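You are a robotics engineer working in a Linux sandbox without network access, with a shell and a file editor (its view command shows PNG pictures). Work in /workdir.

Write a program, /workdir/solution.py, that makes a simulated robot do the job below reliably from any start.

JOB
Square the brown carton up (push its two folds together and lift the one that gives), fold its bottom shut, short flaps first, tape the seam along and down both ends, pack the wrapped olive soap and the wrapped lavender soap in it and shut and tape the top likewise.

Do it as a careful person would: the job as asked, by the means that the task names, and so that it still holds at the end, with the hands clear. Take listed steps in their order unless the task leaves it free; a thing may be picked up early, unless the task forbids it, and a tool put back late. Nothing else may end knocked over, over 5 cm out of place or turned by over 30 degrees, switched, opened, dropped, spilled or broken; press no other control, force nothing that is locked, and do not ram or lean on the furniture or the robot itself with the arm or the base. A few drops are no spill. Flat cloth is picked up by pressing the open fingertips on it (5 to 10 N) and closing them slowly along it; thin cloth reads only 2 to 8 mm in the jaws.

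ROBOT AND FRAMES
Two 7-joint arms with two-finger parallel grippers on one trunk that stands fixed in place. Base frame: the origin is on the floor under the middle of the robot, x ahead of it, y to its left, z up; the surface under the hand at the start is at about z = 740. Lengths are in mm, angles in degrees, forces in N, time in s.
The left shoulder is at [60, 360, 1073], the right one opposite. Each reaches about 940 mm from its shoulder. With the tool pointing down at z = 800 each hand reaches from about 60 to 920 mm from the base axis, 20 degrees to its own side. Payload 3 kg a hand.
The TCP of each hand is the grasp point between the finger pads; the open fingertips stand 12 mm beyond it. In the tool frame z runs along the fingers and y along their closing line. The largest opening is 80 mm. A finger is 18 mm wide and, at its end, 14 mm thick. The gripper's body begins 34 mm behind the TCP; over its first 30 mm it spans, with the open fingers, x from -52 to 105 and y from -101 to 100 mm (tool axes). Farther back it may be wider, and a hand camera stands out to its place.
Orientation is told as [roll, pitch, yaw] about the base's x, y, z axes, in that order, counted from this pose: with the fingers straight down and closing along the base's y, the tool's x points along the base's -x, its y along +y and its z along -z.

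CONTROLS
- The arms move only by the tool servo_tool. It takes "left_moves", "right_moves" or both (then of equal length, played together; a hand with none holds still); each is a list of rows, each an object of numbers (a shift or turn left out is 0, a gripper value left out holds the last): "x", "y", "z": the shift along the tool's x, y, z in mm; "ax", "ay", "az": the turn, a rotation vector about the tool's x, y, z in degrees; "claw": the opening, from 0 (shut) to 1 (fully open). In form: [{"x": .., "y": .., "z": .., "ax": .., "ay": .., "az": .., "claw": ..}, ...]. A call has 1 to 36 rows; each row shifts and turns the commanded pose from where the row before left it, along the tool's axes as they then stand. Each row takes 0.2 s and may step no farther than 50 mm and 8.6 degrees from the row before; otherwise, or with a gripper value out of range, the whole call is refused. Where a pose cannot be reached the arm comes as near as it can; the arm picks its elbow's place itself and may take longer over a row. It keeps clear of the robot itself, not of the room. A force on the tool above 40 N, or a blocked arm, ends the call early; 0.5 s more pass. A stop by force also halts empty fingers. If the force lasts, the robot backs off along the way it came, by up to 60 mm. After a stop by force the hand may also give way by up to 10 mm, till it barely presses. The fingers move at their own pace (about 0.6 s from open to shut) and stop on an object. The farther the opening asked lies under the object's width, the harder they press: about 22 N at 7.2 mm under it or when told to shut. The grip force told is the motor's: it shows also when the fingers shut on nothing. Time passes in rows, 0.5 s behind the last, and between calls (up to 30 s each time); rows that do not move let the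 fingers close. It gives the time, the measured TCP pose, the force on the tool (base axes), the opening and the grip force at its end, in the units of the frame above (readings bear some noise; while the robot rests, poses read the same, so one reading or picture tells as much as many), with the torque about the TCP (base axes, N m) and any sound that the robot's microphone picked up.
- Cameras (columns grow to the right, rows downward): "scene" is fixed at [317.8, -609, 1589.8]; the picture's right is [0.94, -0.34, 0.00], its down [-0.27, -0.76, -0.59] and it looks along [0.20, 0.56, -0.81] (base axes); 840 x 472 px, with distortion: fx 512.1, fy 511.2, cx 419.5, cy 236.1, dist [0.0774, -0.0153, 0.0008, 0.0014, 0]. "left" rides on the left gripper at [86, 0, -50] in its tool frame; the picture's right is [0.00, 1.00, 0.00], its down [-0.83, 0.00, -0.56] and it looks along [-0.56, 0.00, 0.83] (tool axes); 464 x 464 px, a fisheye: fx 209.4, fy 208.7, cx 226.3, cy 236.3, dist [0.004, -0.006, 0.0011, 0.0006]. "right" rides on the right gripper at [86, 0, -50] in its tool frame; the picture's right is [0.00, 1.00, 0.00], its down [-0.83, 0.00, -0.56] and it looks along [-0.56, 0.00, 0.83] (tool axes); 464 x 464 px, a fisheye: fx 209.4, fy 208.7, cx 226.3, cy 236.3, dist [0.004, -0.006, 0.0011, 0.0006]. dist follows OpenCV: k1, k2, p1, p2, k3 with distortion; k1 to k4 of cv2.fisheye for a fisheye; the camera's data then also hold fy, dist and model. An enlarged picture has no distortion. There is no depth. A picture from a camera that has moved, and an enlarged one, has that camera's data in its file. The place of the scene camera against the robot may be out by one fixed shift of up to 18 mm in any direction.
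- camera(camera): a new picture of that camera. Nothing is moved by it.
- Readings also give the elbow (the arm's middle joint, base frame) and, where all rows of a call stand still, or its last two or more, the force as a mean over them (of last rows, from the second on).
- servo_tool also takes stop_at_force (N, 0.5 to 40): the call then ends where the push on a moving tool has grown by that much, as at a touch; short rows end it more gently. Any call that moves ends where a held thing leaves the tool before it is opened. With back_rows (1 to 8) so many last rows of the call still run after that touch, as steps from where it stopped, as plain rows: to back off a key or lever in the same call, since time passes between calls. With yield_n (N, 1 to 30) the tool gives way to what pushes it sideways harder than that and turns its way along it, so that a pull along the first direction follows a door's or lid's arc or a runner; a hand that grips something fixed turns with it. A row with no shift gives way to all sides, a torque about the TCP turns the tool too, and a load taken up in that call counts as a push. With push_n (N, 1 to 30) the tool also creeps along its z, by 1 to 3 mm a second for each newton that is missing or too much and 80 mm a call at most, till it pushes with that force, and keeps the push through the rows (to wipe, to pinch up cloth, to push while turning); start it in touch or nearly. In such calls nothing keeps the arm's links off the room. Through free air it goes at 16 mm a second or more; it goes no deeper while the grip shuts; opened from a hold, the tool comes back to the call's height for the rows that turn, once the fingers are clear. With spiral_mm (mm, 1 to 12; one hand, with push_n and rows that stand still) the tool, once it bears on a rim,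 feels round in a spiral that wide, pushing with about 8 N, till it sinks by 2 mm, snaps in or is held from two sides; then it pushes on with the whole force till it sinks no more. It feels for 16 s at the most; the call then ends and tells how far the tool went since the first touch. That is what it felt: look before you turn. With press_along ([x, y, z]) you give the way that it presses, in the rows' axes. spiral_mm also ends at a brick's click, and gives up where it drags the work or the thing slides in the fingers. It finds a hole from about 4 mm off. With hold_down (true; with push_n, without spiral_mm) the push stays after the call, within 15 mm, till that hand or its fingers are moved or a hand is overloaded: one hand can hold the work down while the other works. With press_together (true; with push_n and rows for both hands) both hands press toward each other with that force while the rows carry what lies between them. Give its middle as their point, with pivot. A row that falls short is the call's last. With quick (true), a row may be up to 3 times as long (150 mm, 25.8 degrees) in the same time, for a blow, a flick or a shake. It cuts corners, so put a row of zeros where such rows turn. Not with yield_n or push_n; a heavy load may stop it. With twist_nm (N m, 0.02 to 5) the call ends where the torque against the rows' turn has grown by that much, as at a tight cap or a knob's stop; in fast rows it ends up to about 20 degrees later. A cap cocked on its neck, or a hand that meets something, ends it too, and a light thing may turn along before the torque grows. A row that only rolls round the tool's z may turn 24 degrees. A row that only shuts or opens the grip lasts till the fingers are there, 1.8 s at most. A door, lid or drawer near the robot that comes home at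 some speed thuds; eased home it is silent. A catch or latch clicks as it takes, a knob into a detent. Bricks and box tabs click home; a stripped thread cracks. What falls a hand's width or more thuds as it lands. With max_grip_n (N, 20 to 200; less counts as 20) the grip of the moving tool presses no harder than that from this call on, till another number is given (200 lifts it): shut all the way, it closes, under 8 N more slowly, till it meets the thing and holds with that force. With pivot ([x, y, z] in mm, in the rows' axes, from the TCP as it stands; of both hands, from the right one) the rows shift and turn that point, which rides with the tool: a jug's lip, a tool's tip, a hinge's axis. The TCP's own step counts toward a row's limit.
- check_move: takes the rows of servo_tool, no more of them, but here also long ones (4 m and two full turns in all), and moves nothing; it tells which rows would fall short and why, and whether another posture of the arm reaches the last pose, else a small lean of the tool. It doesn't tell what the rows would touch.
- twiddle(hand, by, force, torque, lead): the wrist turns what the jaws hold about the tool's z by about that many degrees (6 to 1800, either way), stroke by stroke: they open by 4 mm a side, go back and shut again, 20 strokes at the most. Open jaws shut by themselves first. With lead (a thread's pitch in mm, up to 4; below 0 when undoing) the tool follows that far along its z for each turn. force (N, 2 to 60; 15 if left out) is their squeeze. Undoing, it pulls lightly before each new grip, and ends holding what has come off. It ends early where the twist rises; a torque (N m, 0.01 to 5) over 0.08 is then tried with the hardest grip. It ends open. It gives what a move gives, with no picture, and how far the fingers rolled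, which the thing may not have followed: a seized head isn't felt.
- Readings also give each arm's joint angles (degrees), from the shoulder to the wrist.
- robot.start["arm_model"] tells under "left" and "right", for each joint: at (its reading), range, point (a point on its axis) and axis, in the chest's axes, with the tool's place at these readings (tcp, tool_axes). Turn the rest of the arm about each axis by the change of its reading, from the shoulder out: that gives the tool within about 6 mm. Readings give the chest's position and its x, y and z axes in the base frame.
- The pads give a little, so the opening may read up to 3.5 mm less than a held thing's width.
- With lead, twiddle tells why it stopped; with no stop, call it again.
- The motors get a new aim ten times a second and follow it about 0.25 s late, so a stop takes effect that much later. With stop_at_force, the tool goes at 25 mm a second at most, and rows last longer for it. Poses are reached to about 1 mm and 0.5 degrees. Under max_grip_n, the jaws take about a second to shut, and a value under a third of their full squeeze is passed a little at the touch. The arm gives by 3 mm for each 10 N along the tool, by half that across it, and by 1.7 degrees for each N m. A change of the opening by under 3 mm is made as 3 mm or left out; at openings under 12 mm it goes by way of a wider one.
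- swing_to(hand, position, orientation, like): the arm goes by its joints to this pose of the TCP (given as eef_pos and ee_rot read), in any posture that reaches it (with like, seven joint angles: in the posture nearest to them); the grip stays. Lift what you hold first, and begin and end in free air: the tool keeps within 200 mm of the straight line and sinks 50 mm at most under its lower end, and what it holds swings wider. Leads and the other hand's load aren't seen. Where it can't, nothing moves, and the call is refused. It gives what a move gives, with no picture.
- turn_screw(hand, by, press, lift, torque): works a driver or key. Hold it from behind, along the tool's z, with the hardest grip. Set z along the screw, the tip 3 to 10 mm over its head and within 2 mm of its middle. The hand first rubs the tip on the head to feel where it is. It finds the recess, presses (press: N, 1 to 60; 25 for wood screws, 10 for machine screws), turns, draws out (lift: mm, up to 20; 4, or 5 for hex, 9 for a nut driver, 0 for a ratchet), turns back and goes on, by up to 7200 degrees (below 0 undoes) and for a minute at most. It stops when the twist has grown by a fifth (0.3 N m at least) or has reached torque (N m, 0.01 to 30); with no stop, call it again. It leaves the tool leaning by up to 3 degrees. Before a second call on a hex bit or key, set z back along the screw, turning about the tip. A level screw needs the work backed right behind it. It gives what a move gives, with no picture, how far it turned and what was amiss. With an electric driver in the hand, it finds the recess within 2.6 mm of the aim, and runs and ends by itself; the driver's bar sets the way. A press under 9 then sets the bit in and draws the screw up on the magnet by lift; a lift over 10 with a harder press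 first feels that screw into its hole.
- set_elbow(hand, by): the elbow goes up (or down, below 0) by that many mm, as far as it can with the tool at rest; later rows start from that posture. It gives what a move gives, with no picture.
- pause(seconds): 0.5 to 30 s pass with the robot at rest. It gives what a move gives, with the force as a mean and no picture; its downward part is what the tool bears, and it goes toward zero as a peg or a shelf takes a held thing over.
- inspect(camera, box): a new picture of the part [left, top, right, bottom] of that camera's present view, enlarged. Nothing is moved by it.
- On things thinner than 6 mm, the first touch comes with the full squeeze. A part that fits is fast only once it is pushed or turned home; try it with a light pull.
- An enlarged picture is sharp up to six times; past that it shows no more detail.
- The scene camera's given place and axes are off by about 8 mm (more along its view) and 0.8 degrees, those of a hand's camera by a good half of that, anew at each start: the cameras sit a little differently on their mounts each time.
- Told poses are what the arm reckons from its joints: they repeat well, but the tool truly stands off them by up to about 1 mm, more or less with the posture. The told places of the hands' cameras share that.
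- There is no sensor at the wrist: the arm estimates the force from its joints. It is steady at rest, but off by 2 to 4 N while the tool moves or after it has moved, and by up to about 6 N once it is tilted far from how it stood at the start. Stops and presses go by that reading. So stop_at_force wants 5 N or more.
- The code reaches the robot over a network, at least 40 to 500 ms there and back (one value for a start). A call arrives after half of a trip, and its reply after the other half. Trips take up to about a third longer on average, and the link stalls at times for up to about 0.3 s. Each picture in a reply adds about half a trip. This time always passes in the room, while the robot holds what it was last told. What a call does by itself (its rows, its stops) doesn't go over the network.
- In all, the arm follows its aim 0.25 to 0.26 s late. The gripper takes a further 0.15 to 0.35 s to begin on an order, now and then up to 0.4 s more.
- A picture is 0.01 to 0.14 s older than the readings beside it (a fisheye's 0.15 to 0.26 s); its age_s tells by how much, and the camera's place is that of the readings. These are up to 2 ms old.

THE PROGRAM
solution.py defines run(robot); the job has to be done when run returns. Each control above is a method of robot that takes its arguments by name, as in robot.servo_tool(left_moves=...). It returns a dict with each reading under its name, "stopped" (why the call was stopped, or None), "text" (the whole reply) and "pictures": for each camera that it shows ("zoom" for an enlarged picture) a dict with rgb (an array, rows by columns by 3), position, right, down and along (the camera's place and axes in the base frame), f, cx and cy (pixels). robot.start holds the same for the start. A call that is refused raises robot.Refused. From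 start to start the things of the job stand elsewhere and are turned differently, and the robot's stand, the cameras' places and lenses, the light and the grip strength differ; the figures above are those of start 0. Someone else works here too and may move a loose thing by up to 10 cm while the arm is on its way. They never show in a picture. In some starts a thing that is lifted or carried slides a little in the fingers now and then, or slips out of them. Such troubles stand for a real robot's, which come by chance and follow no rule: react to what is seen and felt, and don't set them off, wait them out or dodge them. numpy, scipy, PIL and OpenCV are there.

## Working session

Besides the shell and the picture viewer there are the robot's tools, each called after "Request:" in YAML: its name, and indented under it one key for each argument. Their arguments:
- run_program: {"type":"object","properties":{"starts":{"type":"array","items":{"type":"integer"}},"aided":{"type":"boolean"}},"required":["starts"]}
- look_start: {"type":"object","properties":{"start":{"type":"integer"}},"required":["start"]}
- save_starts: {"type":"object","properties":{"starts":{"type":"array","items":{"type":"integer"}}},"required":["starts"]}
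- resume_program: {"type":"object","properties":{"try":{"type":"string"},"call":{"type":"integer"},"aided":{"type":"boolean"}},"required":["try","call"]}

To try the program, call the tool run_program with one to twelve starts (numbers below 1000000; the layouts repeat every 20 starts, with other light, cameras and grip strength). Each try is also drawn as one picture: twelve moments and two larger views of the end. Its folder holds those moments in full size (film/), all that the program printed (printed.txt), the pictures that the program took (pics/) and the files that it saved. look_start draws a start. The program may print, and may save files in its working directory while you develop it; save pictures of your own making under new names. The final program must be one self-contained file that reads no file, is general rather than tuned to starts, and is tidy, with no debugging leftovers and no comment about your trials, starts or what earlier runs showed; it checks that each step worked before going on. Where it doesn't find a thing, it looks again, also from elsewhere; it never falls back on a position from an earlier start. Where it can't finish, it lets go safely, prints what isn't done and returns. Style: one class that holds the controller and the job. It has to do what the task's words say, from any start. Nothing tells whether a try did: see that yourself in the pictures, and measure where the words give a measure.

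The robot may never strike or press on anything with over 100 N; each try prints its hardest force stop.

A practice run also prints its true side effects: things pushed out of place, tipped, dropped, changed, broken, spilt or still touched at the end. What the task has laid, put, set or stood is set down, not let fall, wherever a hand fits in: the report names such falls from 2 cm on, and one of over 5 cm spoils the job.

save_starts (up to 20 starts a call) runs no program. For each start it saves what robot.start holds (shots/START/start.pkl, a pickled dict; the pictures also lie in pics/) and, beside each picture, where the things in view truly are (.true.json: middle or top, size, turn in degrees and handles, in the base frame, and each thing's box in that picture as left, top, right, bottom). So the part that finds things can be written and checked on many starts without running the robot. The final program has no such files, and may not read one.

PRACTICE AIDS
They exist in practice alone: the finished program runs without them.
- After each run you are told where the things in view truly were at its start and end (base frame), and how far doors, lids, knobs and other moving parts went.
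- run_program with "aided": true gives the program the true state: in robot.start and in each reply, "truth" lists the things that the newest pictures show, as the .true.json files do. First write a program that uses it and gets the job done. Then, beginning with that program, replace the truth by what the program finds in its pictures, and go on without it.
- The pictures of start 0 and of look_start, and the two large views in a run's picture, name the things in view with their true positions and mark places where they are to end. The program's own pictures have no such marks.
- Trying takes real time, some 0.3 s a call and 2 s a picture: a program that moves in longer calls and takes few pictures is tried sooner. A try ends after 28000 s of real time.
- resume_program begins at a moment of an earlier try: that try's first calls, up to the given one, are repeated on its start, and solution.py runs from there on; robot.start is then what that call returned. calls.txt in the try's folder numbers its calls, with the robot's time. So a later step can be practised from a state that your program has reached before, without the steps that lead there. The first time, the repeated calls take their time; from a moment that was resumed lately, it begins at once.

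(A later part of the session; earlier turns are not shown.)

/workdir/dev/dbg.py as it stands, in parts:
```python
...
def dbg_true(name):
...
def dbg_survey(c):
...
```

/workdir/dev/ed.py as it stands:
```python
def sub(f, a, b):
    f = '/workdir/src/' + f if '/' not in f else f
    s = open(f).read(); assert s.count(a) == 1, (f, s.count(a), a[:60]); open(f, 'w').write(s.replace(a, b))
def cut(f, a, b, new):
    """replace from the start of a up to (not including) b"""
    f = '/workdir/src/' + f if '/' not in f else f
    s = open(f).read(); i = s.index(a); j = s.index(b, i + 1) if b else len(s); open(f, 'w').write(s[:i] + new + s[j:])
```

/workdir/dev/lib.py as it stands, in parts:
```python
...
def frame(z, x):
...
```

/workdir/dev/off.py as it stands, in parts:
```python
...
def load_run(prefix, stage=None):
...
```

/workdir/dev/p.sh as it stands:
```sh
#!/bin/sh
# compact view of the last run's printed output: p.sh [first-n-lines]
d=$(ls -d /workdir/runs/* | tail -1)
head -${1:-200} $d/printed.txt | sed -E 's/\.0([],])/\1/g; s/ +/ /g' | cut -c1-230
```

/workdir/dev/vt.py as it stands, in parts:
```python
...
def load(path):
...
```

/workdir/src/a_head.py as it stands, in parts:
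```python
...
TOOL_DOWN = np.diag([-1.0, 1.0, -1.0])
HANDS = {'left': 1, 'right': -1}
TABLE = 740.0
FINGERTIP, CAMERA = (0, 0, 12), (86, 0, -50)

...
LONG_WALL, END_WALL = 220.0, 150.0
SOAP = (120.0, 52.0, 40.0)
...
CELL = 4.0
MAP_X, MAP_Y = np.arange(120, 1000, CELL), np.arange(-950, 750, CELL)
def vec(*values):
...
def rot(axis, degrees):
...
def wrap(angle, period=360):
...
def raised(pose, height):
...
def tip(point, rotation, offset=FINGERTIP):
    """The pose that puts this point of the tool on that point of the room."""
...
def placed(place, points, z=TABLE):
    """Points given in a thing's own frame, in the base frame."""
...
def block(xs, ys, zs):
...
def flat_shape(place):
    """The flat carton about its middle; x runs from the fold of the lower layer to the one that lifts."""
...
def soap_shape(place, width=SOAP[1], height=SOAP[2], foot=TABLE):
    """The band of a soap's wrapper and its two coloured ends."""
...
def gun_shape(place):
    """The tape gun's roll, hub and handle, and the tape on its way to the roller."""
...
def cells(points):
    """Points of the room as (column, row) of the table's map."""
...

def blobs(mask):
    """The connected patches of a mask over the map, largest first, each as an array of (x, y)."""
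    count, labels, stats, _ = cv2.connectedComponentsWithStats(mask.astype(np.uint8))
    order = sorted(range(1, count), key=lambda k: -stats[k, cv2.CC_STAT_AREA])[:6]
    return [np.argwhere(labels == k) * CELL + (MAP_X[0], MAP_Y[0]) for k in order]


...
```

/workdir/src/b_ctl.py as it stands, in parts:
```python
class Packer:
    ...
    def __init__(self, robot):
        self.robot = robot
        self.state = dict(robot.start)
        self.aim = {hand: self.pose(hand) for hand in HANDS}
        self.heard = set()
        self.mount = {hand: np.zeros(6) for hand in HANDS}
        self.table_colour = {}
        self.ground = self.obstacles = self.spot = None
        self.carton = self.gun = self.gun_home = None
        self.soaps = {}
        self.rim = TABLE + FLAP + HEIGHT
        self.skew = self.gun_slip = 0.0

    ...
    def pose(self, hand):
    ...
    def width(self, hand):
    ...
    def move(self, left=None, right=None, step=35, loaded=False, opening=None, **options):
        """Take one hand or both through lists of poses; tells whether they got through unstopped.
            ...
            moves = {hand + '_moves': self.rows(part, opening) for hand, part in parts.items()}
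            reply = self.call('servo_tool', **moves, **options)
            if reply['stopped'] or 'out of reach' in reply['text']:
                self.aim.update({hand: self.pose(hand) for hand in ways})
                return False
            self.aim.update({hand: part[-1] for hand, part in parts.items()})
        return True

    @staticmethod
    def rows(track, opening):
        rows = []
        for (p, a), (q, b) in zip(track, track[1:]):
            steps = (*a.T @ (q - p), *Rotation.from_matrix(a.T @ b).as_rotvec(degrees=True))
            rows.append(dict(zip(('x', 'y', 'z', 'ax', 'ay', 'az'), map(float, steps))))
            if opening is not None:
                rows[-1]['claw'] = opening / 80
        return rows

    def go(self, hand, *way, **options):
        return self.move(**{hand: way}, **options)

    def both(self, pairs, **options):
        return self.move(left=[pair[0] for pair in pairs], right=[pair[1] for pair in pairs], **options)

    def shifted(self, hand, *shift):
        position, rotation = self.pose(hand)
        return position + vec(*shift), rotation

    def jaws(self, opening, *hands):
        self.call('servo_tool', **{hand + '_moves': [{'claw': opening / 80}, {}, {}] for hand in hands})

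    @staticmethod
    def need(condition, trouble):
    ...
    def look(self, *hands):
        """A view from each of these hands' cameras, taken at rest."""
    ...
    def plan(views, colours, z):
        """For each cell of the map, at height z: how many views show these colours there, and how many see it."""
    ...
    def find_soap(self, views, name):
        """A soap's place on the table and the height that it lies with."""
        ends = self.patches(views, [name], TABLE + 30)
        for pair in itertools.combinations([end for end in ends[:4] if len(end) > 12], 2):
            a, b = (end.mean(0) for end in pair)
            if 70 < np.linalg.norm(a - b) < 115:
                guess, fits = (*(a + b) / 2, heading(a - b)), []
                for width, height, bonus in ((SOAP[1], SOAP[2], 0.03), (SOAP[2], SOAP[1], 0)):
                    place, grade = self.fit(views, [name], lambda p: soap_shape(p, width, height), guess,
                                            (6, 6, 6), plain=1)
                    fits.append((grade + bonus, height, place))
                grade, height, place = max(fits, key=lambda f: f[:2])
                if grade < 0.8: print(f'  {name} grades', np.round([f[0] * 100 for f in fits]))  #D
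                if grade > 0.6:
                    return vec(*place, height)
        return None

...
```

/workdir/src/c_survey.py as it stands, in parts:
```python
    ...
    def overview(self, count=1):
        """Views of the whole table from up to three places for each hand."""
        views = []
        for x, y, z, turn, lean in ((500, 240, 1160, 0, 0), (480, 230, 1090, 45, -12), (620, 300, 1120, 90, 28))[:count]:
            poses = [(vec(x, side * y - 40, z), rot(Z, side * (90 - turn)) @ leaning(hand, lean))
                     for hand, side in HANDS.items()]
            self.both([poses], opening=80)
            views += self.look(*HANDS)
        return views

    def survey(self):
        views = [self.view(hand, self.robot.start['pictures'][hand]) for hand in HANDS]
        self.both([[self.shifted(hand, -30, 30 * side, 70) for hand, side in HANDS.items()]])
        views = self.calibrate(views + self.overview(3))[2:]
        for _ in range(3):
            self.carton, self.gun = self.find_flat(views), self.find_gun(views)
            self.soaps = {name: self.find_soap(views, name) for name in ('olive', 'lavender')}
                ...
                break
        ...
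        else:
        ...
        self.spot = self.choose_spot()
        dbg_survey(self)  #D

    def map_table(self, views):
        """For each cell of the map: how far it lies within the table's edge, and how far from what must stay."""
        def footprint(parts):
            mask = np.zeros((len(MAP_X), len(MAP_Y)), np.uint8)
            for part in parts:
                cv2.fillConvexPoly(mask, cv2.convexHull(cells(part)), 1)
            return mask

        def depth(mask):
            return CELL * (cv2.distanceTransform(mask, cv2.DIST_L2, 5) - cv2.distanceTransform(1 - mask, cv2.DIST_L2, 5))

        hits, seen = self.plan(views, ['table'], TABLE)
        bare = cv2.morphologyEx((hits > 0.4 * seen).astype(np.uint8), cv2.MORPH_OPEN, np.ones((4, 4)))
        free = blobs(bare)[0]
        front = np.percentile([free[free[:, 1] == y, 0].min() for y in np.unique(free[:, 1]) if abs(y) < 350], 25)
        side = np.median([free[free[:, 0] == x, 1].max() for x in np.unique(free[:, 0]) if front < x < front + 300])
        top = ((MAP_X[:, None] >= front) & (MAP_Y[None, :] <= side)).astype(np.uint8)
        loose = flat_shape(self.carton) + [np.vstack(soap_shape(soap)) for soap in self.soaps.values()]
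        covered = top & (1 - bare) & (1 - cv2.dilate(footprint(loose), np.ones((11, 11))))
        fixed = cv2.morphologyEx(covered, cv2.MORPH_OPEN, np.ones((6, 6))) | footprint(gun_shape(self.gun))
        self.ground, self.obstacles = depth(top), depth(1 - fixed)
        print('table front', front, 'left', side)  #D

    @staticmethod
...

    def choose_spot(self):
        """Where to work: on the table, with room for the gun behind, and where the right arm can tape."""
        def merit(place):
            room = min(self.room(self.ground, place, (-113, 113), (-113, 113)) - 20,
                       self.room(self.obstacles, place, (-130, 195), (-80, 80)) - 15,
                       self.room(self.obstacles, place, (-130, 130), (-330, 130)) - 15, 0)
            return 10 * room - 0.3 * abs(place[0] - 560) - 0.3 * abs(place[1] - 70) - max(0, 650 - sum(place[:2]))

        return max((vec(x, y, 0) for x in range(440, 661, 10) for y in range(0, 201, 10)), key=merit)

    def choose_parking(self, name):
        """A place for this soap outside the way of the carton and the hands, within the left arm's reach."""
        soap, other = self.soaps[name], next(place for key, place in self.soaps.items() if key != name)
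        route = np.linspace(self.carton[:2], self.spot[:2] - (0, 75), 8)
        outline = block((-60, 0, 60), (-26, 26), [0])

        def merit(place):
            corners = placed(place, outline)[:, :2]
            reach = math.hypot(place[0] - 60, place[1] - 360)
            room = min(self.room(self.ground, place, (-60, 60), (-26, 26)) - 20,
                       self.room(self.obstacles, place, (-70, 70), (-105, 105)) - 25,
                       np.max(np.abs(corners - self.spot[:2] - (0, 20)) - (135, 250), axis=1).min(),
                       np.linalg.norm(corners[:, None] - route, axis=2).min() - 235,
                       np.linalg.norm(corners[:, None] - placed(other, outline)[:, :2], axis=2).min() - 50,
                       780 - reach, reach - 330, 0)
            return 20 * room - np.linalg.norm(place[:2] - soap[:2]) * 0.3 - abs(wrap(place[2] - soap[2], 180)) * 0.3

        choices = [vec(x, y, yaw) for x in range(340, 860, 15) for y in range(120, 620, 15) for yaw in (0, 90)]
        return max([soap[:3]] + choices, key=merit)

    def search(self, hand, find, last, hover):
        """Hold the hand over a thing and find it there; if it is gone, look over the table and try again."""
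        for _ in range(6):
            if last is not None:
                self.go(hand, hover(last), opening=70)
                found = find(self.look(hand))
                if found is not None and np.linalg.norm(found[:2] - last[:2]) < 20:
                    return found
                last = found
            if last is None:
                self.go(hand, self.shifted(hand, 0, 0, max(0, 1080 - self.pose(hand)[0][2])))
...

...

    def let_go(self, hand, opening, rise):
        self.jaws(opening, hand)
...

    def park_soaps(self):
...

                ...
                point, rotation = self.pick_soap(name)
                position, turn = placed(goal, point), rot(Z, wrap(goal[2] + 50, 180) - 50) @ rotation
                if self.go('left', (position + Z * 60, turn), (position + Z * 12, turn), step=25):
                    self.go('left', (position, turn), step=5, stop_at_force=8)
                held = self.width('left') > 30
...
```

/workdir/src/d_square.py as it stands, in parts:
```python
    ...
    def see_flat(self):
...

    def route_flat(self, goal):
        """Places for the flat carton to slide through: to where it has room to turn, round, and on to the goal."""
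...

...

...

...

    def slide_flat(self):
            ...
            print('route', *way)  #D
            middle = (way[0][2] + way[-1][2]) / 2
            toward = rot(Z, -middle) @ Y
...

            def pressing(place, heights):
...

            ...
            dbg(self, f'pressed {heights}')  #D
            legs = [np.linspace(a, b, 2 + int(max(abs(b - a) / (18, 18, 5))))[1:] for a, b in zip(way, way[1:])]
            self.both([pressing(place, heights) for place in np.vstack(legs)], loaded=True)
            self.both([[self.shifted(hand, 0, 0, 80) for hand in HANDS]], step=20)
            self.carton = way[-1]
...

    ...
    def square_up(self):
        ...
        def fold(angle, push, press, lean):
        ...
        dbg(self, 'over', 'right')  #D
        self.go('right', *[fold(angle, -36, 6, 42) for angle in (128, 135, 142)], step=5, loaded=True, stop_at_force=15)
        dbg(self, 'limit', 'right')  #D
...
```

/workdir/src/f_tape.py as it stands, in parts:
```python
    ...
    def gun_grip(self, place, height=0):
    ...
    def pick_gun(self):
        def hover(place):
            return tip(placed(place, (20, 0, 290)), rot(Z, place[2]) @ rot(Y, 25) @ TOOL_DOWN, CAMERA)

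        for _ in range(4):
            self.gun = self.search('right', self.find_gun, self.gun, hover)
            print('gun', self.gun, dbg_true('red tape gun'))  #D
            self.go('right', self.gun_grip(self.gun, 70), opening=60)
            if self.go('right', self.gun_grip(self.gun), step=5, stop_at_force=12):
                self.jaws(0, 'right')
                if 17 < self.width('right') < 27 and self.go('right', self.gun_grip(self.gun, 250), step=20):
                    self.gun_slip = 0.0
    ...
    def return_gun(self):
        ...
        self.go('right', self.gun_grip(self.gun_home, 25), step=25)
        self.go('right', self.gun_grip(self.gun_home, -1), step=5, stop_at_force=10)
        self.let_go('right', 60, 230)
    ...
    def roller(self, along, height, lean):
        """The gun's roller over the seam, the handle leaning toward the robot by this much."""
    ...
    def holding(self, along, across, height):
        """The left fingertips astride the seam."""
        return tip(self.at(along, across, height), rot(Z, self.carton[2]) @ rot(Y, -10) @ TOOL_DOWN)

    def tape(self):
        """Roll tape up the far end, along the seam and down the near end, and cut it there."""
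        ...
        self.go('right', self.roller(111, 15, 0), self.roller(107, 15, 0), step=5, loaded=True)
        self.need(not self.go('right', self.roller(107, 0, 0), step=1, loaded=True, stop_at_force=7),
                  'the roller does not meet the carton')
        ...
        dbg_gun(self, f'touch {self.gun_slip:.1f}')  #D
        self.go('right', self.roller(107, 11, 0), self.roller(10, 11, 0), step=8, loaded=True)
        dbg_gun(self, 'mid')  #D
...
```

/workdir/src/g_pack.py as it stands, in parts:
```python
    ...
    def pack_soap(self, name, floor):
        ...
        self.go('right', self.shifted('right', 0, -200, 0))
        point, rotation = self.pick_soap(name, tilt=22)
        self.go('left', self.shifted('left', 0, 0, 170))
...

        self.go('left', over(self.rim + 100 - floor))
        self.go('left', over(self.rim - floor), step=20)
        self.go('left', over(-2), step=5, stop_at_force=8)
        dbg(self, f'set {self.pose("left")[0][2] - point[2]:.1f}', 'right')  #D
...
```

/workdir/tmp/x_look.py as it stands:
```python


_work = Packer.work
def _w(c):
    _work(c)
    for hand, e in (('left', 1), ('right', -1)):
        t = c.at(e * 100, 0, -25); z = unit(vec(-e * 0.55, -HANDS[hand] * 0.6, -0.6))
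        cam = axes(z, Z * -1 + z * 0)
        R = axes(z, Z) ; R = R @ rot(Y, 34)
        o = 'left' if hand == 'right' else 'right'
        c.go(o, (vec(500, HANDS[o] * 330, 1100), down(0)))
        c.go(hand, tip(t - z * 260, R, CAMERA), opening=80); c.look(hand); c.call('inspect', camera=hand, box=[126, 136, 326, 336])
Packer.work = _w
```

View /workdir/tmp/a.jpg

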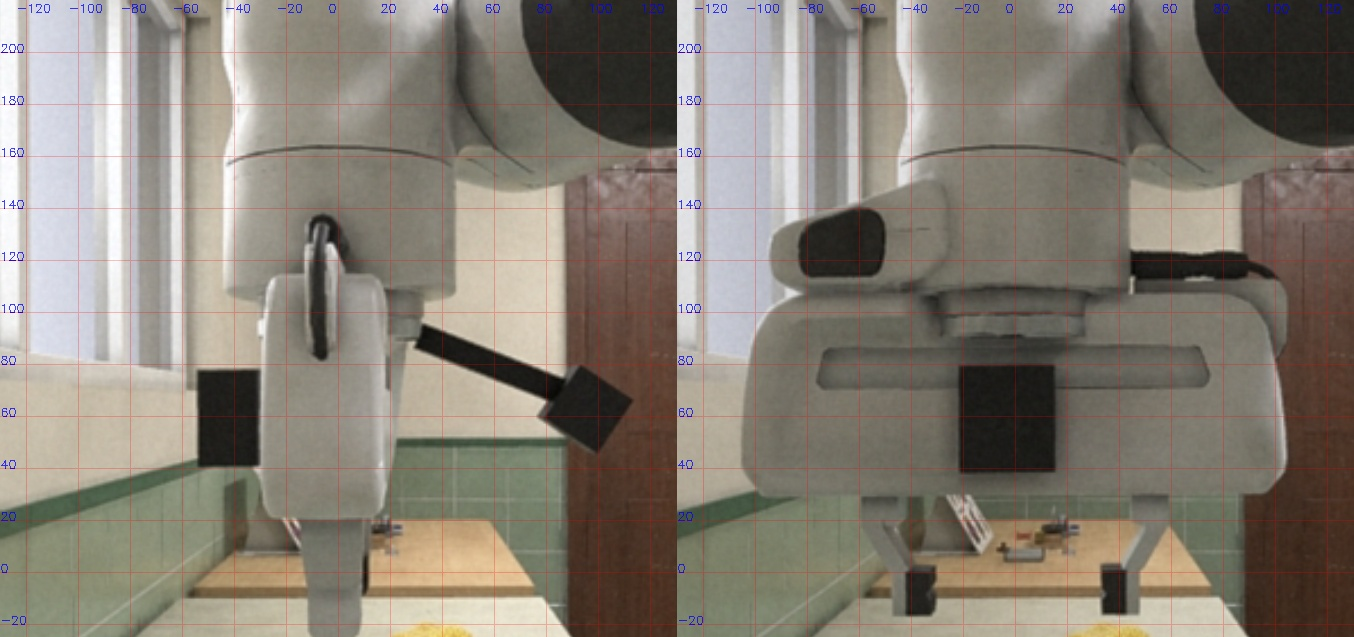

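```bash
cd /workdir
python3 - <<'E'
exec(open('/workdir/dev/ed.py').read())
cut('c_survey.py', "    def search(self", "    def let_go(", '''    def search(self, hand, find, last, yaw_of):
        """Hold the camera over a thing and find it there; if it is gone, look over the table and try again."""
        for _ in range(6):
            if last is not None:
                self.go(hand, tip(placed(last, (0, 0, 290)), rot(Z, yaw_of(last)) @ rot(Y, 20) @ TOOL_DOWN, CAMERA),
                        opening=70)
                found = find(self.look(hand))
                if found is not None and np.linalg.norm(found[:2] - last[:2]) < 20:
                    return found
                last = found
            if last is None:
                self.go(hand, self.shifted(hand, 0, 0, max(0, 1080 - self.pose(hand)[0][2])))
                last = find(self.overview(2))
        raise RuntimeError('a thing cannot be found any more')

    def pick_soap(self, name, tilt=0):
        """Take a soap across its width with the left hand; gives the grip's pose in the soap's frame.

        A tilt raises the camera's side of the hand, and the grip then lies off the middle toward that side.
        """
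        def yaw_of(place):
            return wrap(place[2] + 110, 180) - 110

        for _ in range(4):
            soap = self.search('left', lambda views: self.find_soap(views, name), self.soaps[name], yaw_of)
            self.soaps[name] = soap = vec(*soap[:2], yaw_of(soap), soap[3])
            print(name, soap, dbg_true(f'wrapped {name} soap'))  #D
            point, rotation = vec(-0.8 * tilt, 0, soap[3] - 7), rot(Y, tilt) @ TOOL_DOWN
            grip = placed(soap, point), rot(Z, soap[2]) @ rotation
            self.go('left', raised(grip, 90), raised(grip, 30))
            if self.go('left', grip, step=5, stop_at_force=10):
                self.jaws(0, 'left')
                if abs(self.width('left') - (SOAP[1] + SOAP[2] - soap[3])) < 6:
                    if self.go('left', raised(grip, 60), step=15) and self.width('left') > 30:
                        return point, rotation
            self.let_go('left', 70, 100)
        raise RuntimeError(f'the {name} soap cannot be picked up')

''')
sub('c_survey.py', "for yaw in (0, 90)]", "for yaw in (-180, -90)]")
sub('c_survey.py', "rot(Z, wrap(goal[2] + 50, 180) - 50) @ rotation", "rot(Z, goal[2]) @ rotation")
cut('f_tape.py', "        def hover(place):", "        for _ in range(4):", "")
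sub('f_tape.py', "self.gun, hover)", "self.gun, lambda place: place[2])")
cut('g_pack.py', "        point, rotation = self.pick_soap(name, tilt=22)", "        self.go('left', over(self.rim + 100 - floor))\n        self.go('left', over(self.rim - floor), step=20)", '''        point, rotation = self.pick_soap(name, tilt=30)
        self.go('left', self.shifted('left', 0, 0, 170))
        place = vec(*self.carton[:2], self.carton[2] - 90)

        def over(height):
            return placed(place, point, floor + height), rot(Z, place[2]) @ rotation

''')
sub('g_pack.py', "over(-2), step=5", "over(-3), step=4")
E
python3 dev/b.py from=034:12 extra=tmp/x_look.py
```

```text
resume 034_start14 call 187
```

Request:
resume_program:
  try: "034_start14"
  call: 187
  aided: true

```text
start 14: the program crashed; ended at 469 s after 102 calls; force stops 0; side effects: none; picture: runs/036_start14/film.png
truly, at the start (base frame, mm): brown carton middle [490.0, -112.0, 742.0], turned -99.0 degrees; wrapped olive soap middle [356.0, 185.0, 760.0], turned 167.0 degrees; brown carton inside top [446.0, -105.0, 818.0], turned -99.0 degrees; wrapped lavender soap middle [477.0, 143.0, 760.0], turned -80.0 degrees; leaflet middle [746.0, -70.0, 873.0], turned -100.0 degrees; brown carton back top flap middle [554.0, -274.0, 751.0], turned to 0.0 degrees (shut 90.0, open 0.0); brown carton right top flap middle [544.0, -308.0, 744.0], turned to -0.0 degrees (shut 90.0, open 0.0); brown carton front top flap middle [578.0, -126.0, 742.0], turned to 0.0 degrees (shut 90.0, open 0.0); brown carton left top flap middle [579.0, -91.0, 748.0], turned to 0.0 degrees (shut 90.0, open 0.0); brown carton back wall middle [466.0, -260.0, 751.0], turned to 178.0 degrees (shut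 90.0, open 0.0); brown carton right wall middle [460.0, -295.0, 744.0], turned to 2.0 degrees (shut 90.0, open 0.0); brown carton left wall middle [495.0, -78.0, 748.0], turned to 2.0 degrees (shut 90.0, open 0.0); brown carton left bottom flap middle [412.0, -64.0, 748.0], turned to 0.0 degrees (shut 90.0, open 0.0); brown carton back bottom flap middle [378.0, -246.0, 751.0], turned to 0.0 degrees (shut 90.0, open 0.0); brown carton right bottom flap middle [377.0, -281.0, 744.0], turned to -0.0 degrees (shut 90.0, open 0.0); brown carton front bottom flap middle [402.0, -98.0, 742.0], turned to 0.0 degrees (shut 90.0, open 0.0)
truly, at the end (base frame, mm): brown carton middle [463.0, 117.0, 792.0], turned -174.0 degrees; wrapped olive soap middle [455.0, 189.0, 764.0], turned -84.0 degrees; brown carton inside top [455.0, 194.0, 748.0], turned -174.0 degrees; wrapped lavender soap middle [847.0, 217.0, 760.0], turned -90.0 degrees; brown carton left top flap middle [565.0, 205.0, 877.0], turned to 0.0 degrees (shut 90.0, open 0.0); brown carton front top flap middle [466.0, 93.0, 873.0], turned to -39.3 degrees (shut 90.0, open 0.0); brown carton back top flap middle [442.0, 294.0, 872.0], turned to -40.1 degrees (shut 90.0, open 0.0); brown carton right top flap middle [342.0, 182.0, 877.0], turned to 0.0 degrees (shut 90.0, open 0.0); brown carton left wall middle [565.0, 205.0, 792.0], turned to 88.6 degrees (shut 90.0, open 0.0); brown carton back wall middle [444.0, 270.0, 792.0], turned to 91.4 degrees (shut 90.0, open 0.0); brown carton right wall middle [342.0, 182.0, 792.0], turned to 88.6 degrees (shut 90.0, open 0.0); brown carton left bottom flap middle [527.0, 200.0, 746.0], turned to 89.9 degrees (shut 90.0, open 0.0); brown carton front bottom flap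 middle [459.0, 155.0, 742.0], turned to 90.2 degrees (shut 90.0, open 0.0); brown carton back bottom flap middle [448.0, 232.0, 742.0], turned to 90.2 degrees (shut 90.0, open 0.0); brown carton right bottom flap middle [380.0, 187.0, 746.0], turned to 89.9 degrees (shut 90.0, open 0.0); red tape gun middle [491.0, -538.0, 769.0], turned 8.0 degrees
truly, parts that move: brown carton back top flap turns from 90 (shut) to 0 (open) degrees: 0 at the start, -83.3 to 0.9 on the way, -40.1 at the end; brown carton right top flap turns from 90 (shut) to 0 (open) degrees: -0 at the start, -0 to -0 on the way, 0 at the end; brown carton front top flap turns from 90 (shut) to 0 (open) degrees: 0 at the start, -81.1 to 1.7 on the way, -39.3 at the end; brown carton left top flap turns from 90 (shut) to 0 (open) degrees: 0 at the start, 0 to 0 on the way, 0 at the end; brown carton back wall turns from 90 (shut) to 0 (open) degrees: 178 at the start, 91.2 to 178 on the way, 91.4 at the end; brown carton right wall turns from 90 (shut) to 0 (open) degrees: 2 at the start, 2 to 88.6 on the way, 88.6 at the end; brown carton left wall turns from 90 (shut) to 0 (open) degrees: 2 at the start, 2 to 88.6 on the way, 88.6 at the end; brown carton left bottom flap turns from 90 (shut) to 0 (open) degrees: 0 at the start, 0 to 90 on the way, 89.9 at the end
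w 5 (left hand): the force on the tool changed by as much as was asked; the commanded p
   >> 219 left hand out of reach, approached as far as the arm can: row 1 (row 1: the arm is stretched; short by 10.0 mm and 0.0 degrees)
lavender [848.6 216.5 -89.9  40. ] [847. 217. -90.]
   >> 222 left hand out of reach, approached as far as the arm can: row 3 (row 3: the arm is stretched; short by 29.0 mm and 3.0 degrees)
   >> 223 left hand out of reach, approached as far as the arm can: row 11 (row 11: the arm is stretched; short by 5.0 mm and 0.0 degrees)
   >> 226 left hand out of reach, approached as far as the arm can: row 1 (row 1: the arm is stretched; short by 30.0 mm and 3.0 degrees)
lavender [847.7 216.  -91.2  40. ] [847. 217. -90.]
   >> 229 left hand out of reach, approached as far as the arm can: row 2 (row 2: the arm is stretched; short by 23.0 mm and 1.0 degrees)
   >> 230 left hand out of reach, approached as far as the arm can: row 10 (row 10: the arm is stretched; short by 5.0 mm and 0.0 degrees)
   >> 232 left hand out of reach, approached as far as the arm can: row 4 (row 4: the arm is stretched; short by 20.0 mm and 0.0 degrees)
   >> 233 left hand out of reach, approached as far as the arm can: row 1 (row 1: the arm is stretched; short by 25.0 mm and 2.0 degrees)
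   >> 236 left hand out of reach, approached as far as the arm can: row 2 (row 2: the arm is stretched; short by 30.0 mm and 0.0 degrees)
Traceback (most recent call last):
  File "solution.py", line 979, in run
    Packer(robot).work()
    ~~~~~~~~~~~~~~~~~~^^
  File "solution.py", line 1096, in _w
    _work(c)
    ~~~~~^^^
  File "solution.py", line 974, in work
    step()
    ~~~~^^
  File "solution.py", line 965, in pack_soaps
    self.pack_soap(name, TABLE + 3 + layer * SOAP[2])
    ~~~~~~~~~~~~~~^^^^^^^^^^^^^^^^^^^^^^^^^^^^^^^^^^^
  File "solution.py", line 946, in pack_soap
    point, rotation = self.pick_soap(name, tilt=30)
                      ~~~~~~~~~~~~~~^^^^^^^^^^^^^^^
  File "solution.py", line 573, in pick_soap
    soap = self.search('left', lambda views: self.find_soap(views, name), self.soaps[name], yaw_of)
  File "solution.py", line 562, in search
    raise RuntimeError('a thing cannot be found any more')
RuntimeError: a thing cannot be found any more
```

```bash
cd /workdir; sh dev/p.sh 22
```

```text
olive [ 668.5 329.2 -179.4 40. ] [ 667. 329. -180.]
 STOP 199 stopped in row 26 (left hand): the force on the tool changed by as much as was asked; the commanded 
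[199|374s] set 744.4 C [463, 117, 792] y-174.0 t90 W89 b:nan,90,90,90 t:0,0,-39,-40 FL [ 0. -1. -4.] FR [-0. 0. 0.]
[207] standing [454.2 193.3 6.3 -39.5 -0.4] 0.87 err [ 0.7 -0.2 0.3] W89 b:90,90,90,90 t:0,0,-39,-40
{'name': 'wrapped olive soap', 'centre': [455, 189, 764], 'size': [120, 52, 40], 'yaw': -84, 'tilt': 0, 'foot_top_z': [744, 784]}
lavender [806.6 256.4 -90.1 40. ] [805. 255. -91.]
 >> 213 the left wrist leant on something, up to 5 N
 STOP 213 stopped in row 5 (left hand): the force on the tool changed by as much as was asked; the commanded p
 >> 219 left hand out of reach, approached as far as the arm can: row 1 (row 1: the arm is stretched; short by 10.0 mm and 0.0 degrees)
lavender [848.6 216.5 -89.9 40. ] [847. 217. -90.]
 >> 222 left hand out of reach, approached as far as the arm can: row 3 (row 3: the arm is stretched; short by 29.0 mm and 3.0 degrees)
 >> 223 left hand out of reach, approached as far as the arm can: row 11 (row 11: the arm is stretched; short by 5.0 mm and 0.0 degrees)
 >> 226 left hand out of reach, approached as far as the arm can: row 1 (row 1: the arm is stretched; short by 30.0 mm and 3.0 degrees)
lavender [847.7 216. -91.2 40. ] [847. 217. -90.]
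 >> 229 left hand out of reach, approached as far as the arm can: row 2 (row 2: the arm is stretched; short by 23.0 mm and 1.0 degrees)
 >> 230 left hand out of reach, approached as far as the arm can: row 10 (row 10: the arm is stretched; short by 5.0 mm and 0.0 degrees)
 >> 232 left hand out of reach, approached as far as the arm can: row 4 (row 4: the arm is stretched; short by 20.0 mm and 0.0 degrees)
 >> 233 left hand out of reach, approached as far as the arm can: row 1 (row 1: the arm is stretched; short by 25.0 mm and 2.0 degrees)
 >> 236 left hand out of reach, approached as far as the arm can: row 2 (row 2: the arm is stretched; short by 30.0 mm and 0.0 degrees)
Traceback (most recent call last):
```

```bash
cd /workdir; python3 - <<'E'
exec(open('/workdir/dev/ed.py').read())
cut('b_ctl.py', "    def go(self, hand", "    def shifted(", '''    def go(self, hand, *way, **options):
        self.need(self.move(**{hand: way}, **options), f'the {hand} hand does not get through')

    def both(self, pairs, **options):
        self.need(self.move(*zip(*pairs), **options), 'the hands do not get through')

    def feel(self, hand, *way, force, **options):
        """Move a hand till it meets something; tells whether it did."""
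        through = self.move(**{hand: way}, stop_at_force=force, **options)
        self.need(through or self.state['stopped'], f'the {hand} hand cannot reach')
        return not through

''')
sub('a_head.py', "def blobs(mask):", '''def footprint(parts):
    """The cells of the map that these convex parts cover."""
    mask = np.zeros((len(MAP_X), len(MAP_Y)), np.uint8)
    for part in parts:
        cv2.fillConvexPoly(mask, cv2.convexHull(cells(part)), 1)
    return mask


def depth(mask):
    """How far each cell lies within a mask; below zero outside it."""
    return CELL * (cv2.distanceTransform(mask, cv2.DIST_L2, 5) - cv2.distanceTransform(1 - mask, cv2.DIST_L2, 5))


def room(field, place, xs, ys):
    """The least value of a map over a rectangle in a thing's own frame."""
    grid = np.stack(np.meshgrid(np.linspace(*xs, 12), np.linspace(*ys, 12), [0]), -1).reshape(-1, 3)
    column, row = cells(placed(place, grid)).T
    return field[row.clip(0, len(MAP_X) - 1), column.clip(0, len(MAP_Y) - 1)].min()


def blobs(mask):''')
cut('c_survey.py', "        def footprint(parts):", "        hits, seen = self.plan(views, ['table']", "")
cut('c_survey.py', "    @staticmethod\n    def room(", "    def let_go(", '''    def choose_spot(self):
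        """Where to work: on the table, with room for the gun behind, and where the right arm can tape."""
        def merit(place):
            lack = min(room(self.ground, place, (-113, 113), (-113, 113)) - 20,
                       room(self.obstacles, place, (-130, 195), (-80, 80)) - 15,
                       room(self.obstacles, place, (-130, 130), (-330, 130)) - 15, 0)
            return 10 * lack - 0.3 * abs(place[0] - 560) - 0.3 * abs(place[1] - 70) - max(0, 650 - sum(place[:2]))

        return max((vec(x, y, 0) for x in range(450, 661, 10) for y in range(0, 201, 10)), key=merit)

    def choose_parking(self, name):
        """A place for this soap, out of the way of the work, where the left hand can take it when it is packed."""
        soap, other = self.soaps[name], next(place for key, place in self.soaps.items() if key != name)
        zones = (((-140, 140), (-280, 140)), ((-70, 70), (0, 290)), ((-260, 260), (-60, 60)))
        parts = [placed(self.spot, block(xs, ys, [0])) for xs, ys in zones]
        parts += [np.vstack(flat_shape(place)) for place in self.sweep]
        idle, beside = depth(1 - footprint(parts)), depth(1 - footprint(soap_shape(other)))
        around = depth(1 - footprint([placed(self.spot, block((-115, 115), (-127, 127), [0]))]))

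        def merit(place):
            reach = np.linalg.norm(placed(place, (90, 0, 0))[:2] - LEFT_SHOULDER)
            lack = min(room(self.ground, place, (-60, 60), (-26, 26)) - 20, room(idle, place, (-60, 60), (-26, 26)) - 10,
                       room(beside, place, (-60, 60), (-55, 55)) - 10, room(around, place, (-130, 180), (-90, 90)) - 10,
                       room(self.obstacles, place, (-130, 180), (-105, 105)) - 25, 720 - reach, reach - 330, 0)
            return 20 * lack - 0.3 * np.linalg.norm(place[:2] - soap[:2]) + 160 * np.array_equal(place, soap[:3])

        choices = [vec(x, y, yaw) for x in range(380, 800, 15) for y in range(120, 520, 15) for yaw in (-180, -90)]
        return max([soap[:3]] + choices, key=merit)

    def search(self, hand, find, last, ahead=0):
        """Hold the hand over a thing and find it there; if it is gone, look over the table and try again."""
        for _ in range(6):
            if last is not None:
                hover = placed(last, (ahead, 0, 220)), rot(Z, last[2]) @ rot(Y, 15) @ TOOL_DOWN
                self.move(**{hand: [hover]}, opening=70)
                found = find(self.look(hand))
                if found is not None and np.linalg.norm(found[:2] - last[:2]) < 20:
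                    return found
                last = found
            if last is None:
                self.rise()
                last = find(self.overview(2))
        raise RuntimeError('a thing cannot be found any more')

    def rise(self):
        self.move(*([self.shifted(hand, 0, 0, max(1, 1060 - self.pose(hand)[0][2]))] for hand in HANDS), step=25)

    def pick_soap(self, name, tilt=0):
        """Take a soap across its width with the left hand; gives the grip's pose in the soap's frame.

        A tilt raises the camera's side of the hand, and the grip then lies off the middle toward that side.
        """
        for _ in range(4):
            self.soaps[name] = soap = self.search('left', lambda views: self.find_soap(views, name), self.soaps[name])
            print(name, soap, dbg_true(f'wrapped {name} soap'))  #D
            point, rotation = vec(-0.8 * tilt, 0, soap[3] - 7), rot(Y, tilt) @ TOOL_DOWN
            grip = placed(soap, point), rot(Z, soap[2]) @ rotation
            self.go('left', raised(grip, 100), raised(grip, 30))
            if not self.feel('left', grip, force=10, step=5):
                self.jaws(0, 'left')
                if abs(self.width('left') - (SOAP[1] + SOAP[2] - soap[3])) < 6:
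                    if self.move(left=[raised(grip, 60)], step=15) and self.width('left') > 30:
                        return point, rotation
            self.let_go('left', 70, 100)
        raise RuntimeError(f'the {name} soap cannot be picked up')

''')
sub('c_survey.py', "self.both([poses], opening=80)", "self.move(*([pose] for pose in poses), opening=80)")
sub('c_survey.py', """                if self.go('left', (position + Z * 60, turn), (position + Z * 12, turn), step=25):
                    self.go('left', (position, turn), step=5, stop_at_force=8)""", """                if self.move(left=[(position + Z * 60, turn), (position + Z * 12, turn)], step=25):
                    self.feel('left', (position - Z, turn), force=8, step=4)""")
sub('c_survey.py', "        dbg_survey(self)  #D", """        self.sweep = [self.carton]
        for _ in range(3):
            self.sweep += list(self.route_flat(self.sweep[-1]))
        dbg_survey(self)  #D""")
sub('b_ctl.py', "return vec(*place, height)", "return vec(*place[:2], wrap(place[2] + 110, 180) - 110, height)")
sub('b_ctl.py', "self.ground = self.obstacles = self.spot = None", "self.ground = self.obstacles = self.spot = self.sweep = None")
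sub('a_head.py', "TABLE = 740.0", "LEFT_SHOULDER = (60, 360)\nTABLE = 740.0")
sub('a_head.py', "FINGERTIP, CAMERA = (0, 0, 12), (86, 0, -50)", "FINGERTIP = (0, 0, 12)")
cut('d_square.py', "    def route_flat(", "            middle = (way[0][2]", '''    def route_flat(self, start):
        """Places for the flat carton to slide through: to where it has room to turn, round, and on to the spot."""
        goal = self.spot[:2] - (0, END_WALL / 2)
        turn = wrap(-90 - start[2])
        part = turn / max(1, math.ceil(abs(turn) / 70))

        def route(via, spacing):
            way = [start, vec(*via, start[2]), vec(*via, start[2] + part)]
            way += [vec(*goal, start[2] + part)] * int(part == turn)
            return np.vstack([start] + [np.linspace(a, b, 2 + int(max(abs(b - a) / spacing)))[1:]
                                        for a, b in zip(way, way[1:])])

        def merit(via):
            lack = [min(room(self.obstacles, place, (-186, 186), (-127, 127)) - 20,
                        room(self.ground, place, (-60, 60), (-60, 60)), 0) for place in route(via, (40, 40, 12))[1:]]
            return 5 * sum(lack) - np.linalg.norm(via - goal)

        vias = [goal + (x, y) for x in range(-120, 61, 20) for y in range(-100, 41, 20)]
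        return route(max(vias, key=merit), (18, 18, 5))

    def slide_flat(self):
        """Press on the flat carton with a fingertip of each hand and slide it to the work spot."""
        for _ in range(7):
            self.see_flat()
            off = placed(self.carton, (-END_WALL / 2, 0, 0))[:2] - self.spot[:2]
            if np.linalg.norm(off) < 15 and abs(wrap(self.carton[2] + 90)) < 4:
                return
            way = self.route_flat(self.carton)
            print('route', way[0], way[-1])  #D
''')
cut('d_square.py', "            legs = [np.linspace", "            self.both([[self.shifted(hand, 0, 0, 80)", "            self.both([pressing(place, heights) for place in way[1:]], loaded=True)\n")
sub('d_square.py', "self.go('right', *[fold(angle, -36, 6, 42) for angle in (128, 135, 142)], step=5, loaded=True, stop_at_force=15)", "self.feel('right', *[fold(angle, -36, 6, 42) for angle in (128, 135, 142)], force=15, step=5, loaded=True)")
sub('f_tape.py', "self.gun, lambda place: place[2])", "self.gun, ahead=70)")
sub('f_tape.py', "if self.go('right', self.gun_grip(self.gun), step=5, stop_at_force=12):", "if not self.feel('right', self.gun_grip(self.gun), force=12, step=5):")
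sub('f_tape.py', "self.go('right', self.gun_grip(self.gun, 250), step=20):", "self.move(right=[self.gun_grip(self.gun, 250)], step=20):")
sub('f_tape.py', "self.go('right', self.gun_grip(self.gun_home, -1), step=5, stop_at_force=10)", "self.feel('right', self.gun_grip(self.gun_home, -1), force=10, step=5)")
sub('f_tape.py', "not self.go('right', self.roller(107, 0, 0), step=1, loaded=True, stop_at_force=7)", "self.feel('right', self.roller(107, 0, 0), force=7, step=1, loaded=True)")
sub('f_tape.py', "rot(Y, -10) @ TOOL_DOWN", "rot(Y, -5) @ TOOL_DOWN")
sub('f_tape.py', "self.roller(10, 11, 0), step=8", "self.roller(20, 11, 0), step=8")
sub('g_pack.py', "self.go('left', over(-3), step=4, stop_at_force=8)", "self.feel('left', over(-3), force=8, step=4)")
E
sed -i 's/CAMERA)/(86, 0, -50))/' tmp/x_look.py; sed -i 's/c.go(hand, tip(t - z \* 260, R, (86, 0, -50)), opening=80)/c.move(**{hand: [tip(t - z * 260, R, (86, 0, -50))]}, opening=80)/' tmp/x_look.py; grep -n "self.room" src/*; cat > tmp/t4.py <<'E'
exec(open('/workdir/dev/off.py').read())
import os
ims=[]
for s in map(int, sys.argv[1:]):
    d={}
    for f in glob.glob(f'/workdir/shots/{s}/pics/*.true.json'):
        t=json.load(open(f)); t=t['things'] if isinstance(t,dict) else t
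        d.update({x['name']:x for x in t if 'centre' in x})
    if not all(k in d for k in ('brown carton','red tape gun','leaflet')): continue
    P=lambda n: vec(*d[n]['centre'][:2], d[n]['yaw'])
    c,_=load_run('034'); g=P('red tape gun'); k=P('brown carton'); c.carton=vec(*placed(k,(75,0,0))[:2],k[2])
    c.soaps={n: vec(*P(f'wrapped {n} soap')[:2], wrap(P(f'wrapped {n} soap')[2]+110,180)-110, 40) for n in ('olive','lavender')}
    top=((MAP_X[:,None]>=g[0]-245)&(MAP_Y[None,:]<=g[1]+1010)).astype(np.uint8)
    L=placed(P('leaflet'),block((-165,165),(-100,300),[0]))
    c.ground, c.obstacles = depth(top), depth(1-footprint([L]+gun_shape(g)))
    t0=time.time(); c.spot=c.choose_spot(); c.sweep=[c.carton]
    for _ in range(3): c.sweep+=list(c.route_flat(c.sweep[-1]))
    for n in c.soaps: c.soaps[n]=vec(*c.choose_parking(n),40)
    print(s, c.spot, c.soaps, round(time.time()-t0,1))
E
python3 tmp/t4.py $(seq 0 19)
```

```text
5 [560.  90.   0.] {'olive': array([ 485.,  420., -180.,   40.]), 'lavender': array([ 710.,  330., -180.,   40.])} 1.0
8 [550. 100.   0.] {'olive': array([ 695.,  330., -180.,   40.]), 'lavender': array([755., 225., -90.,  40.])} 1.0
12 [560.  90.   0.] {'olive': array([ 710.,  330., -180.,   40.]), 'lavender': array([770., 240., -90.,  40.])} 1.0
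17 [560.  90.   0.] {'olive': array([ 485.,  420., -180.,   40.]), 'lavender': array([ 710.,  330., -180.,   40.])} 1.0
19 [470. 180.   0.] {'olive': array([695., 360., -90.,  40.]), 'lavender': array([ 620.,  480., -180.,   40.])} 1.0
```

```bash
cd /workdir; sed -i 's/720 - reach, reach - 330/750 - reach, reach - 330/' src/c_survey.py; python3 dev/b.py extra=tmp/x_look.py
```

```text
(no output)
```

Request:
run_program:
  starts: [0]
  aided: true

```text
start 0: the program crashed; ended at 84 s after 44 calls; force stops 1, the hardest at 40 N; side effects: parcel back is still touched; parcel left is still touched; picture: runs/037_start0/film.png
truly, at the start (base frame, mm): brown carton middle [425.0, -111.0, 742.0], turned -85.0 degrees; wrapped olive soap middle [424.0, 80.0, 760.0], turned 91.0 degrees; brown carton inside top [381.0, -115.0, 818.0], turned -85.0 degrees; wrapped lavender soap middle [569.0, 51.0, 760.0], turned -17.0 degrees; brown carton back top flap middle [528.0, -252.0, 751.0], turned to 0.0 degrees (shut 90.0, open 0.0); brown carton right top flap middle [527.0, -287.0, 744.0], turned to -0.0 degrees (shut 90.0, open 0.0); brown carton back wall middle [439.0, -260.0, 751.0], turned to 178.0 degrees (shut 90.0, open 0.0); brown carton right wall middle [442.0, -295.0, 744.0], turned to 2.0 degrees (shut 90.0, open 0.0); brown carton front top flap middle [514.0, -102.0, 742.0], turned to 0.0 degrees (shut 90.0, open 0.0); brown carton left top flap middle [507.0, -68.0, 748.0], turned to 0.0 degrees (shut 90.0, open 0.0); brown carton back bottom flap middle [351.0, -268.0, 751.0], turned to 0.0 degrees (shut 90.0, open 0.0); brown carton left wall middle [422.0, -76.0, 748.0], turned to 2.0 degrees (shut 90.0, open 0.0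); brown carton right bottom flap middle [358.0, -303.0, 744.0], turned to -0.0 degrees (shut 90.0, open 0.0); brown carton front bottom flap middle [337.0, -119.0, 742.0], turned to 0.0 degrees (shut 90.0, open 0.0); brown carton left bottom flap middle [338.0, -83.0, 748.0], turned to 0.0 degrees (shut 90.0, open 0.0); leaflet middle [916.0, -199.0, 873.0], turned -92.0 degrees
truly, at the end (base frame, mm): brown carton middle [432.0, -103.0, 742.0], turned -86.0 degrees; wrapped olive soap middle [712.0, 406.0, 760.0], turned 0.0 degrees; brown carton inside top [388.0, -106.0, 818.0], turned -86.0 degrees; wrapped lavender soap middle [785.0, 273.0, 760.0], turned 91.0 degrees; brown carton back wall middle [444.0, -252.0, 751.0], turned to 178.0 degrees (shut 90.0, open 0.0); brown carton left wall middle [429.0, -68.0, 748.0], turned to 2.0 degrees (shut 90.0, open 0.0); brown carton right wall middle [446.0, -287.0, 744.0], turned to 2.0 degrees (shut 90.0, open 0.0); brown carton back bottom flap middle [355.0, -259.0, 751.0], turned to 0.0 degrees (shut 90.0, open 0.0); brown carton left top flap middle [514.0, -61.0, 748.0], turned to 0.0 degrees (shut 90.0, open 0.0); brown carton back top flap middle [532.0, -245.0, 751.0], turned to 0.0 degrees (shut 90.0, open 0.0); brown carton left bottom flap middle [345.0, -74.0, 748.0], turned to 0.0 degrees (shut 90.0, open 0.0); brown carton right bottom flap middle [362.0, -294.0, 744.0], turned to -0.0 degrees (shut 90.0, open 0.0); brown carton right top flap middle [531.0, -281.0, 744.0], turned to 0.0 degrees (shut 90.0, open 0.0); brown carton front top flap middle [521.0, -96.0, 742.0], turned to 0.1 degrees (shut 90.0, open 0.0); brown carton front bottom flap middle [343.0, -110.0, 742.0], turned to 0.1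 degrees (shut 90.0, open 0.0); red tape gun middle [539.0, -586.0, 769.0], turned 10.0 degrees
truly, parts that move: brown carton back top flap turns from 90 (shut) to 0 (open) degrees: 0 at the start, 0 to 0 on the way, 0 at the end; brown carton right top flap turns from 90 (shut) to 0 (open) degrees: -0 at the start, -0 to -0 on the way, 0 at the end; brown carton back wall turns from 90 (shut) to 0 (open) degrees: 178 at the start, 178 to 178 on the way, 178 at the end; brown carton right wall turns from 90 (shut) to 0 (open) degrees: 2 at the start, 2 to 2 on the way, 2 at the end; brown carton front top flap turns from 90 (shut) to 0 (open) degrees: 0 at the start, 0 to 0.1 on the way, 0.1 at the end; brown carton left top flap turns from 90 (shut) to 0 (open) degrees: 0 at the start, 0 to 0 on the way, 0 at the end; brown carton back bottom flap turns from 90 (shut) to 0 (open) degrees: 0 at the start, 0 to 0 on the way, 0 at the end; brown carton left wall turns from 90 (shut) to 0 (open) degrees: 2 at the start, 2 to 2 on the way, 2 at the end
calib 290 700 0.3 [3.49, -0.64, -8.75, 0.2, 0.42, 0.26, 0.81, -2.04, -8.45, 0.28, 0.32, 0.37]
  lavender grades [77. 72.]
table front 288.0 left 454.0
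flat [ 432.7 -185.9  275.7] err [ 1.2 -0.2  0.7]
olive [423.8  80.4 -88.7  40. ] err [-0.2  0.4  0.3]
lavender [ 568.5   48.9 -197.5   40. ] err [-0.5 -2.1 -0.5]
gun [ 542.4 -585.9    9. ] err [ 3.4  0.1 -1. ]
spot [560.  90.   0.] leaflet [ 916. -199.  -92.]
== 1 survey call 13
park lavender [ 568.5   48.9 -197.5   40. ] [785. 270. -90.]
lavender [ 566.4   49.7 -196.9   40. ] [569.  51. -17.]
park olive [423.8  80.4 -88.7  40. ] [ 710.  405. -180.]
olive [423.6  79.  -89.   40. ] [424.  80.  91.]
== 2 park_soaps call 35
flat [ 432.5 -185.9  275.5] err [ 1.  -0.2  0.5]
route [ 432.5 -185.9  275.5] [560.  15. 270.]
[43|83s] pressed [4.2 9.5] FL [-3.  4. 10.] FR [-3. -1. 12.]
   STOP 44 stopped in row 2 (right hand): the force on the tool passed its limit at 40 N (the readings are from
Traceback (most recent call last):
  File "solution.py", line 991, in run
    Packer(robot).work()
    ~~~~~~~~~~~~~~~~~~^^
  File "solution.py", line 1108, in _w
    _work(c)
    ~~~~~^^^
  File "solution.py", line 986, in work
    step()
    ~~~~^^
  File "solution.py", line 690, in slide_flat
    self.both([pressing(place, heights) for place in way[1:]], loaded=True)
    ~~~~~~~~~^^^^^^^^^^^^^^^^^^^^^^^^^^^^^^^^^^^^^^^^^^^^^^^^^^^^^^^^^^^^^^
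  File "solution.py", line 295, in both
    self.need(self.move(*zip(*pairs), **options), 'the hands do not get through')
    ~~~~~~~~~^^^^^^^^^^^^^^^^^^^^^^^^^^^^^^^^^^^^^^^^^^^^^^^^^^^^^^^^^^^^^^^^^^^^
  File "solution.py", line 313, in need
    raise RuntimeError(trouble)
RuntimeError: the hands do not get through
```

```bash
cd /workdir; sh dev/p.sh 200 | cut -c1-170 | head -75
```

```text
calib 290 700 0.3 [3.49, -0.64, -8.75, 0.2, 0.42, 0.26, 0.81, -2.04, -8.45, 0.28, 0.32, 0.37]
 lavender grades [77. 72.]
table front 288.0 left 454.0
flat [ 432.7 -185.9 275.7] err [ 1.2 -0.2 0.7]
olive [423.8 80.4 -88.7 40. ] err [-0.2 0.4 0.3]
lavender [ 568.5 48.9 -197.5 40. ] err [-0.5 -2.1 -0.5]
gun [ 542.4 -585.9 9. ] err [ 3.4 0.1 -1. ]
spot [560. 90. 0.] leaflet [ 916. -199. -92.]
== 1 survey call 13
park lavender [ 568.5 48.9 -197.5 40. ] [785. 270. -90.]
lavender [ 566.4 49.7 -196.9 40. ] [569. 51. -17.]
park olive [423.8 80.4 -88.7 40. ] [ 710. 405. -180.]
olive [423.6 79. -89. 40. ] [424. 80. 91.]
== 2 park_soaps call 35
flat [ 432.5 -185.9 275.5] err [ 1. -0.2 0.5]
route [ 432.5 -185.9 275.5] [560. 15. 270.]
[43|83s] pressed [4.2 9.5] FL [-3. 4. 10.] FR [-3. -1. 12.]
 STOP 44 stopped in row 2 (right hand): the force on the tool passed its limit at 40 N (the readings are from
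Traceback (most recent call last):
 File "solution.py", line 991, in run
 Packer(robot).work()
 ~~~~~~~~~~~~~~~~~~^^
 File "solution.py", line 1108, in _w
 _work(c)
 ~~~~~^^^
 File "solution.py", line 986, in work
 step()
 ~~~~^^
 File "solution.py", line 690, in slide_flat
 self.both([pressing(place, heights) for place in way[1:]], loaded=True)
 ~~~~~~~~~^^^^^^^^^^^^^^^^^^^^^^^^^^^^^^^^^^^^^^^^^^^^^^^^^^^^^^^^^^^^^^
 File "solution.py", line 295, in both
 self.need(self.move(*zip(*pairs), **options), 'the hands do not get through')
 ~~~~~~~~~^^^^^^^^^^^^^^^^^^^^^^^^^^^^^^^^^^^^^^^^^^^^^^^^^^^^^^^^^^^^^^^^^^^^
 File "solution.py", line 313, in need
 raise RuntimeError(trouble)
RuntimeError: the hands do not get through
```

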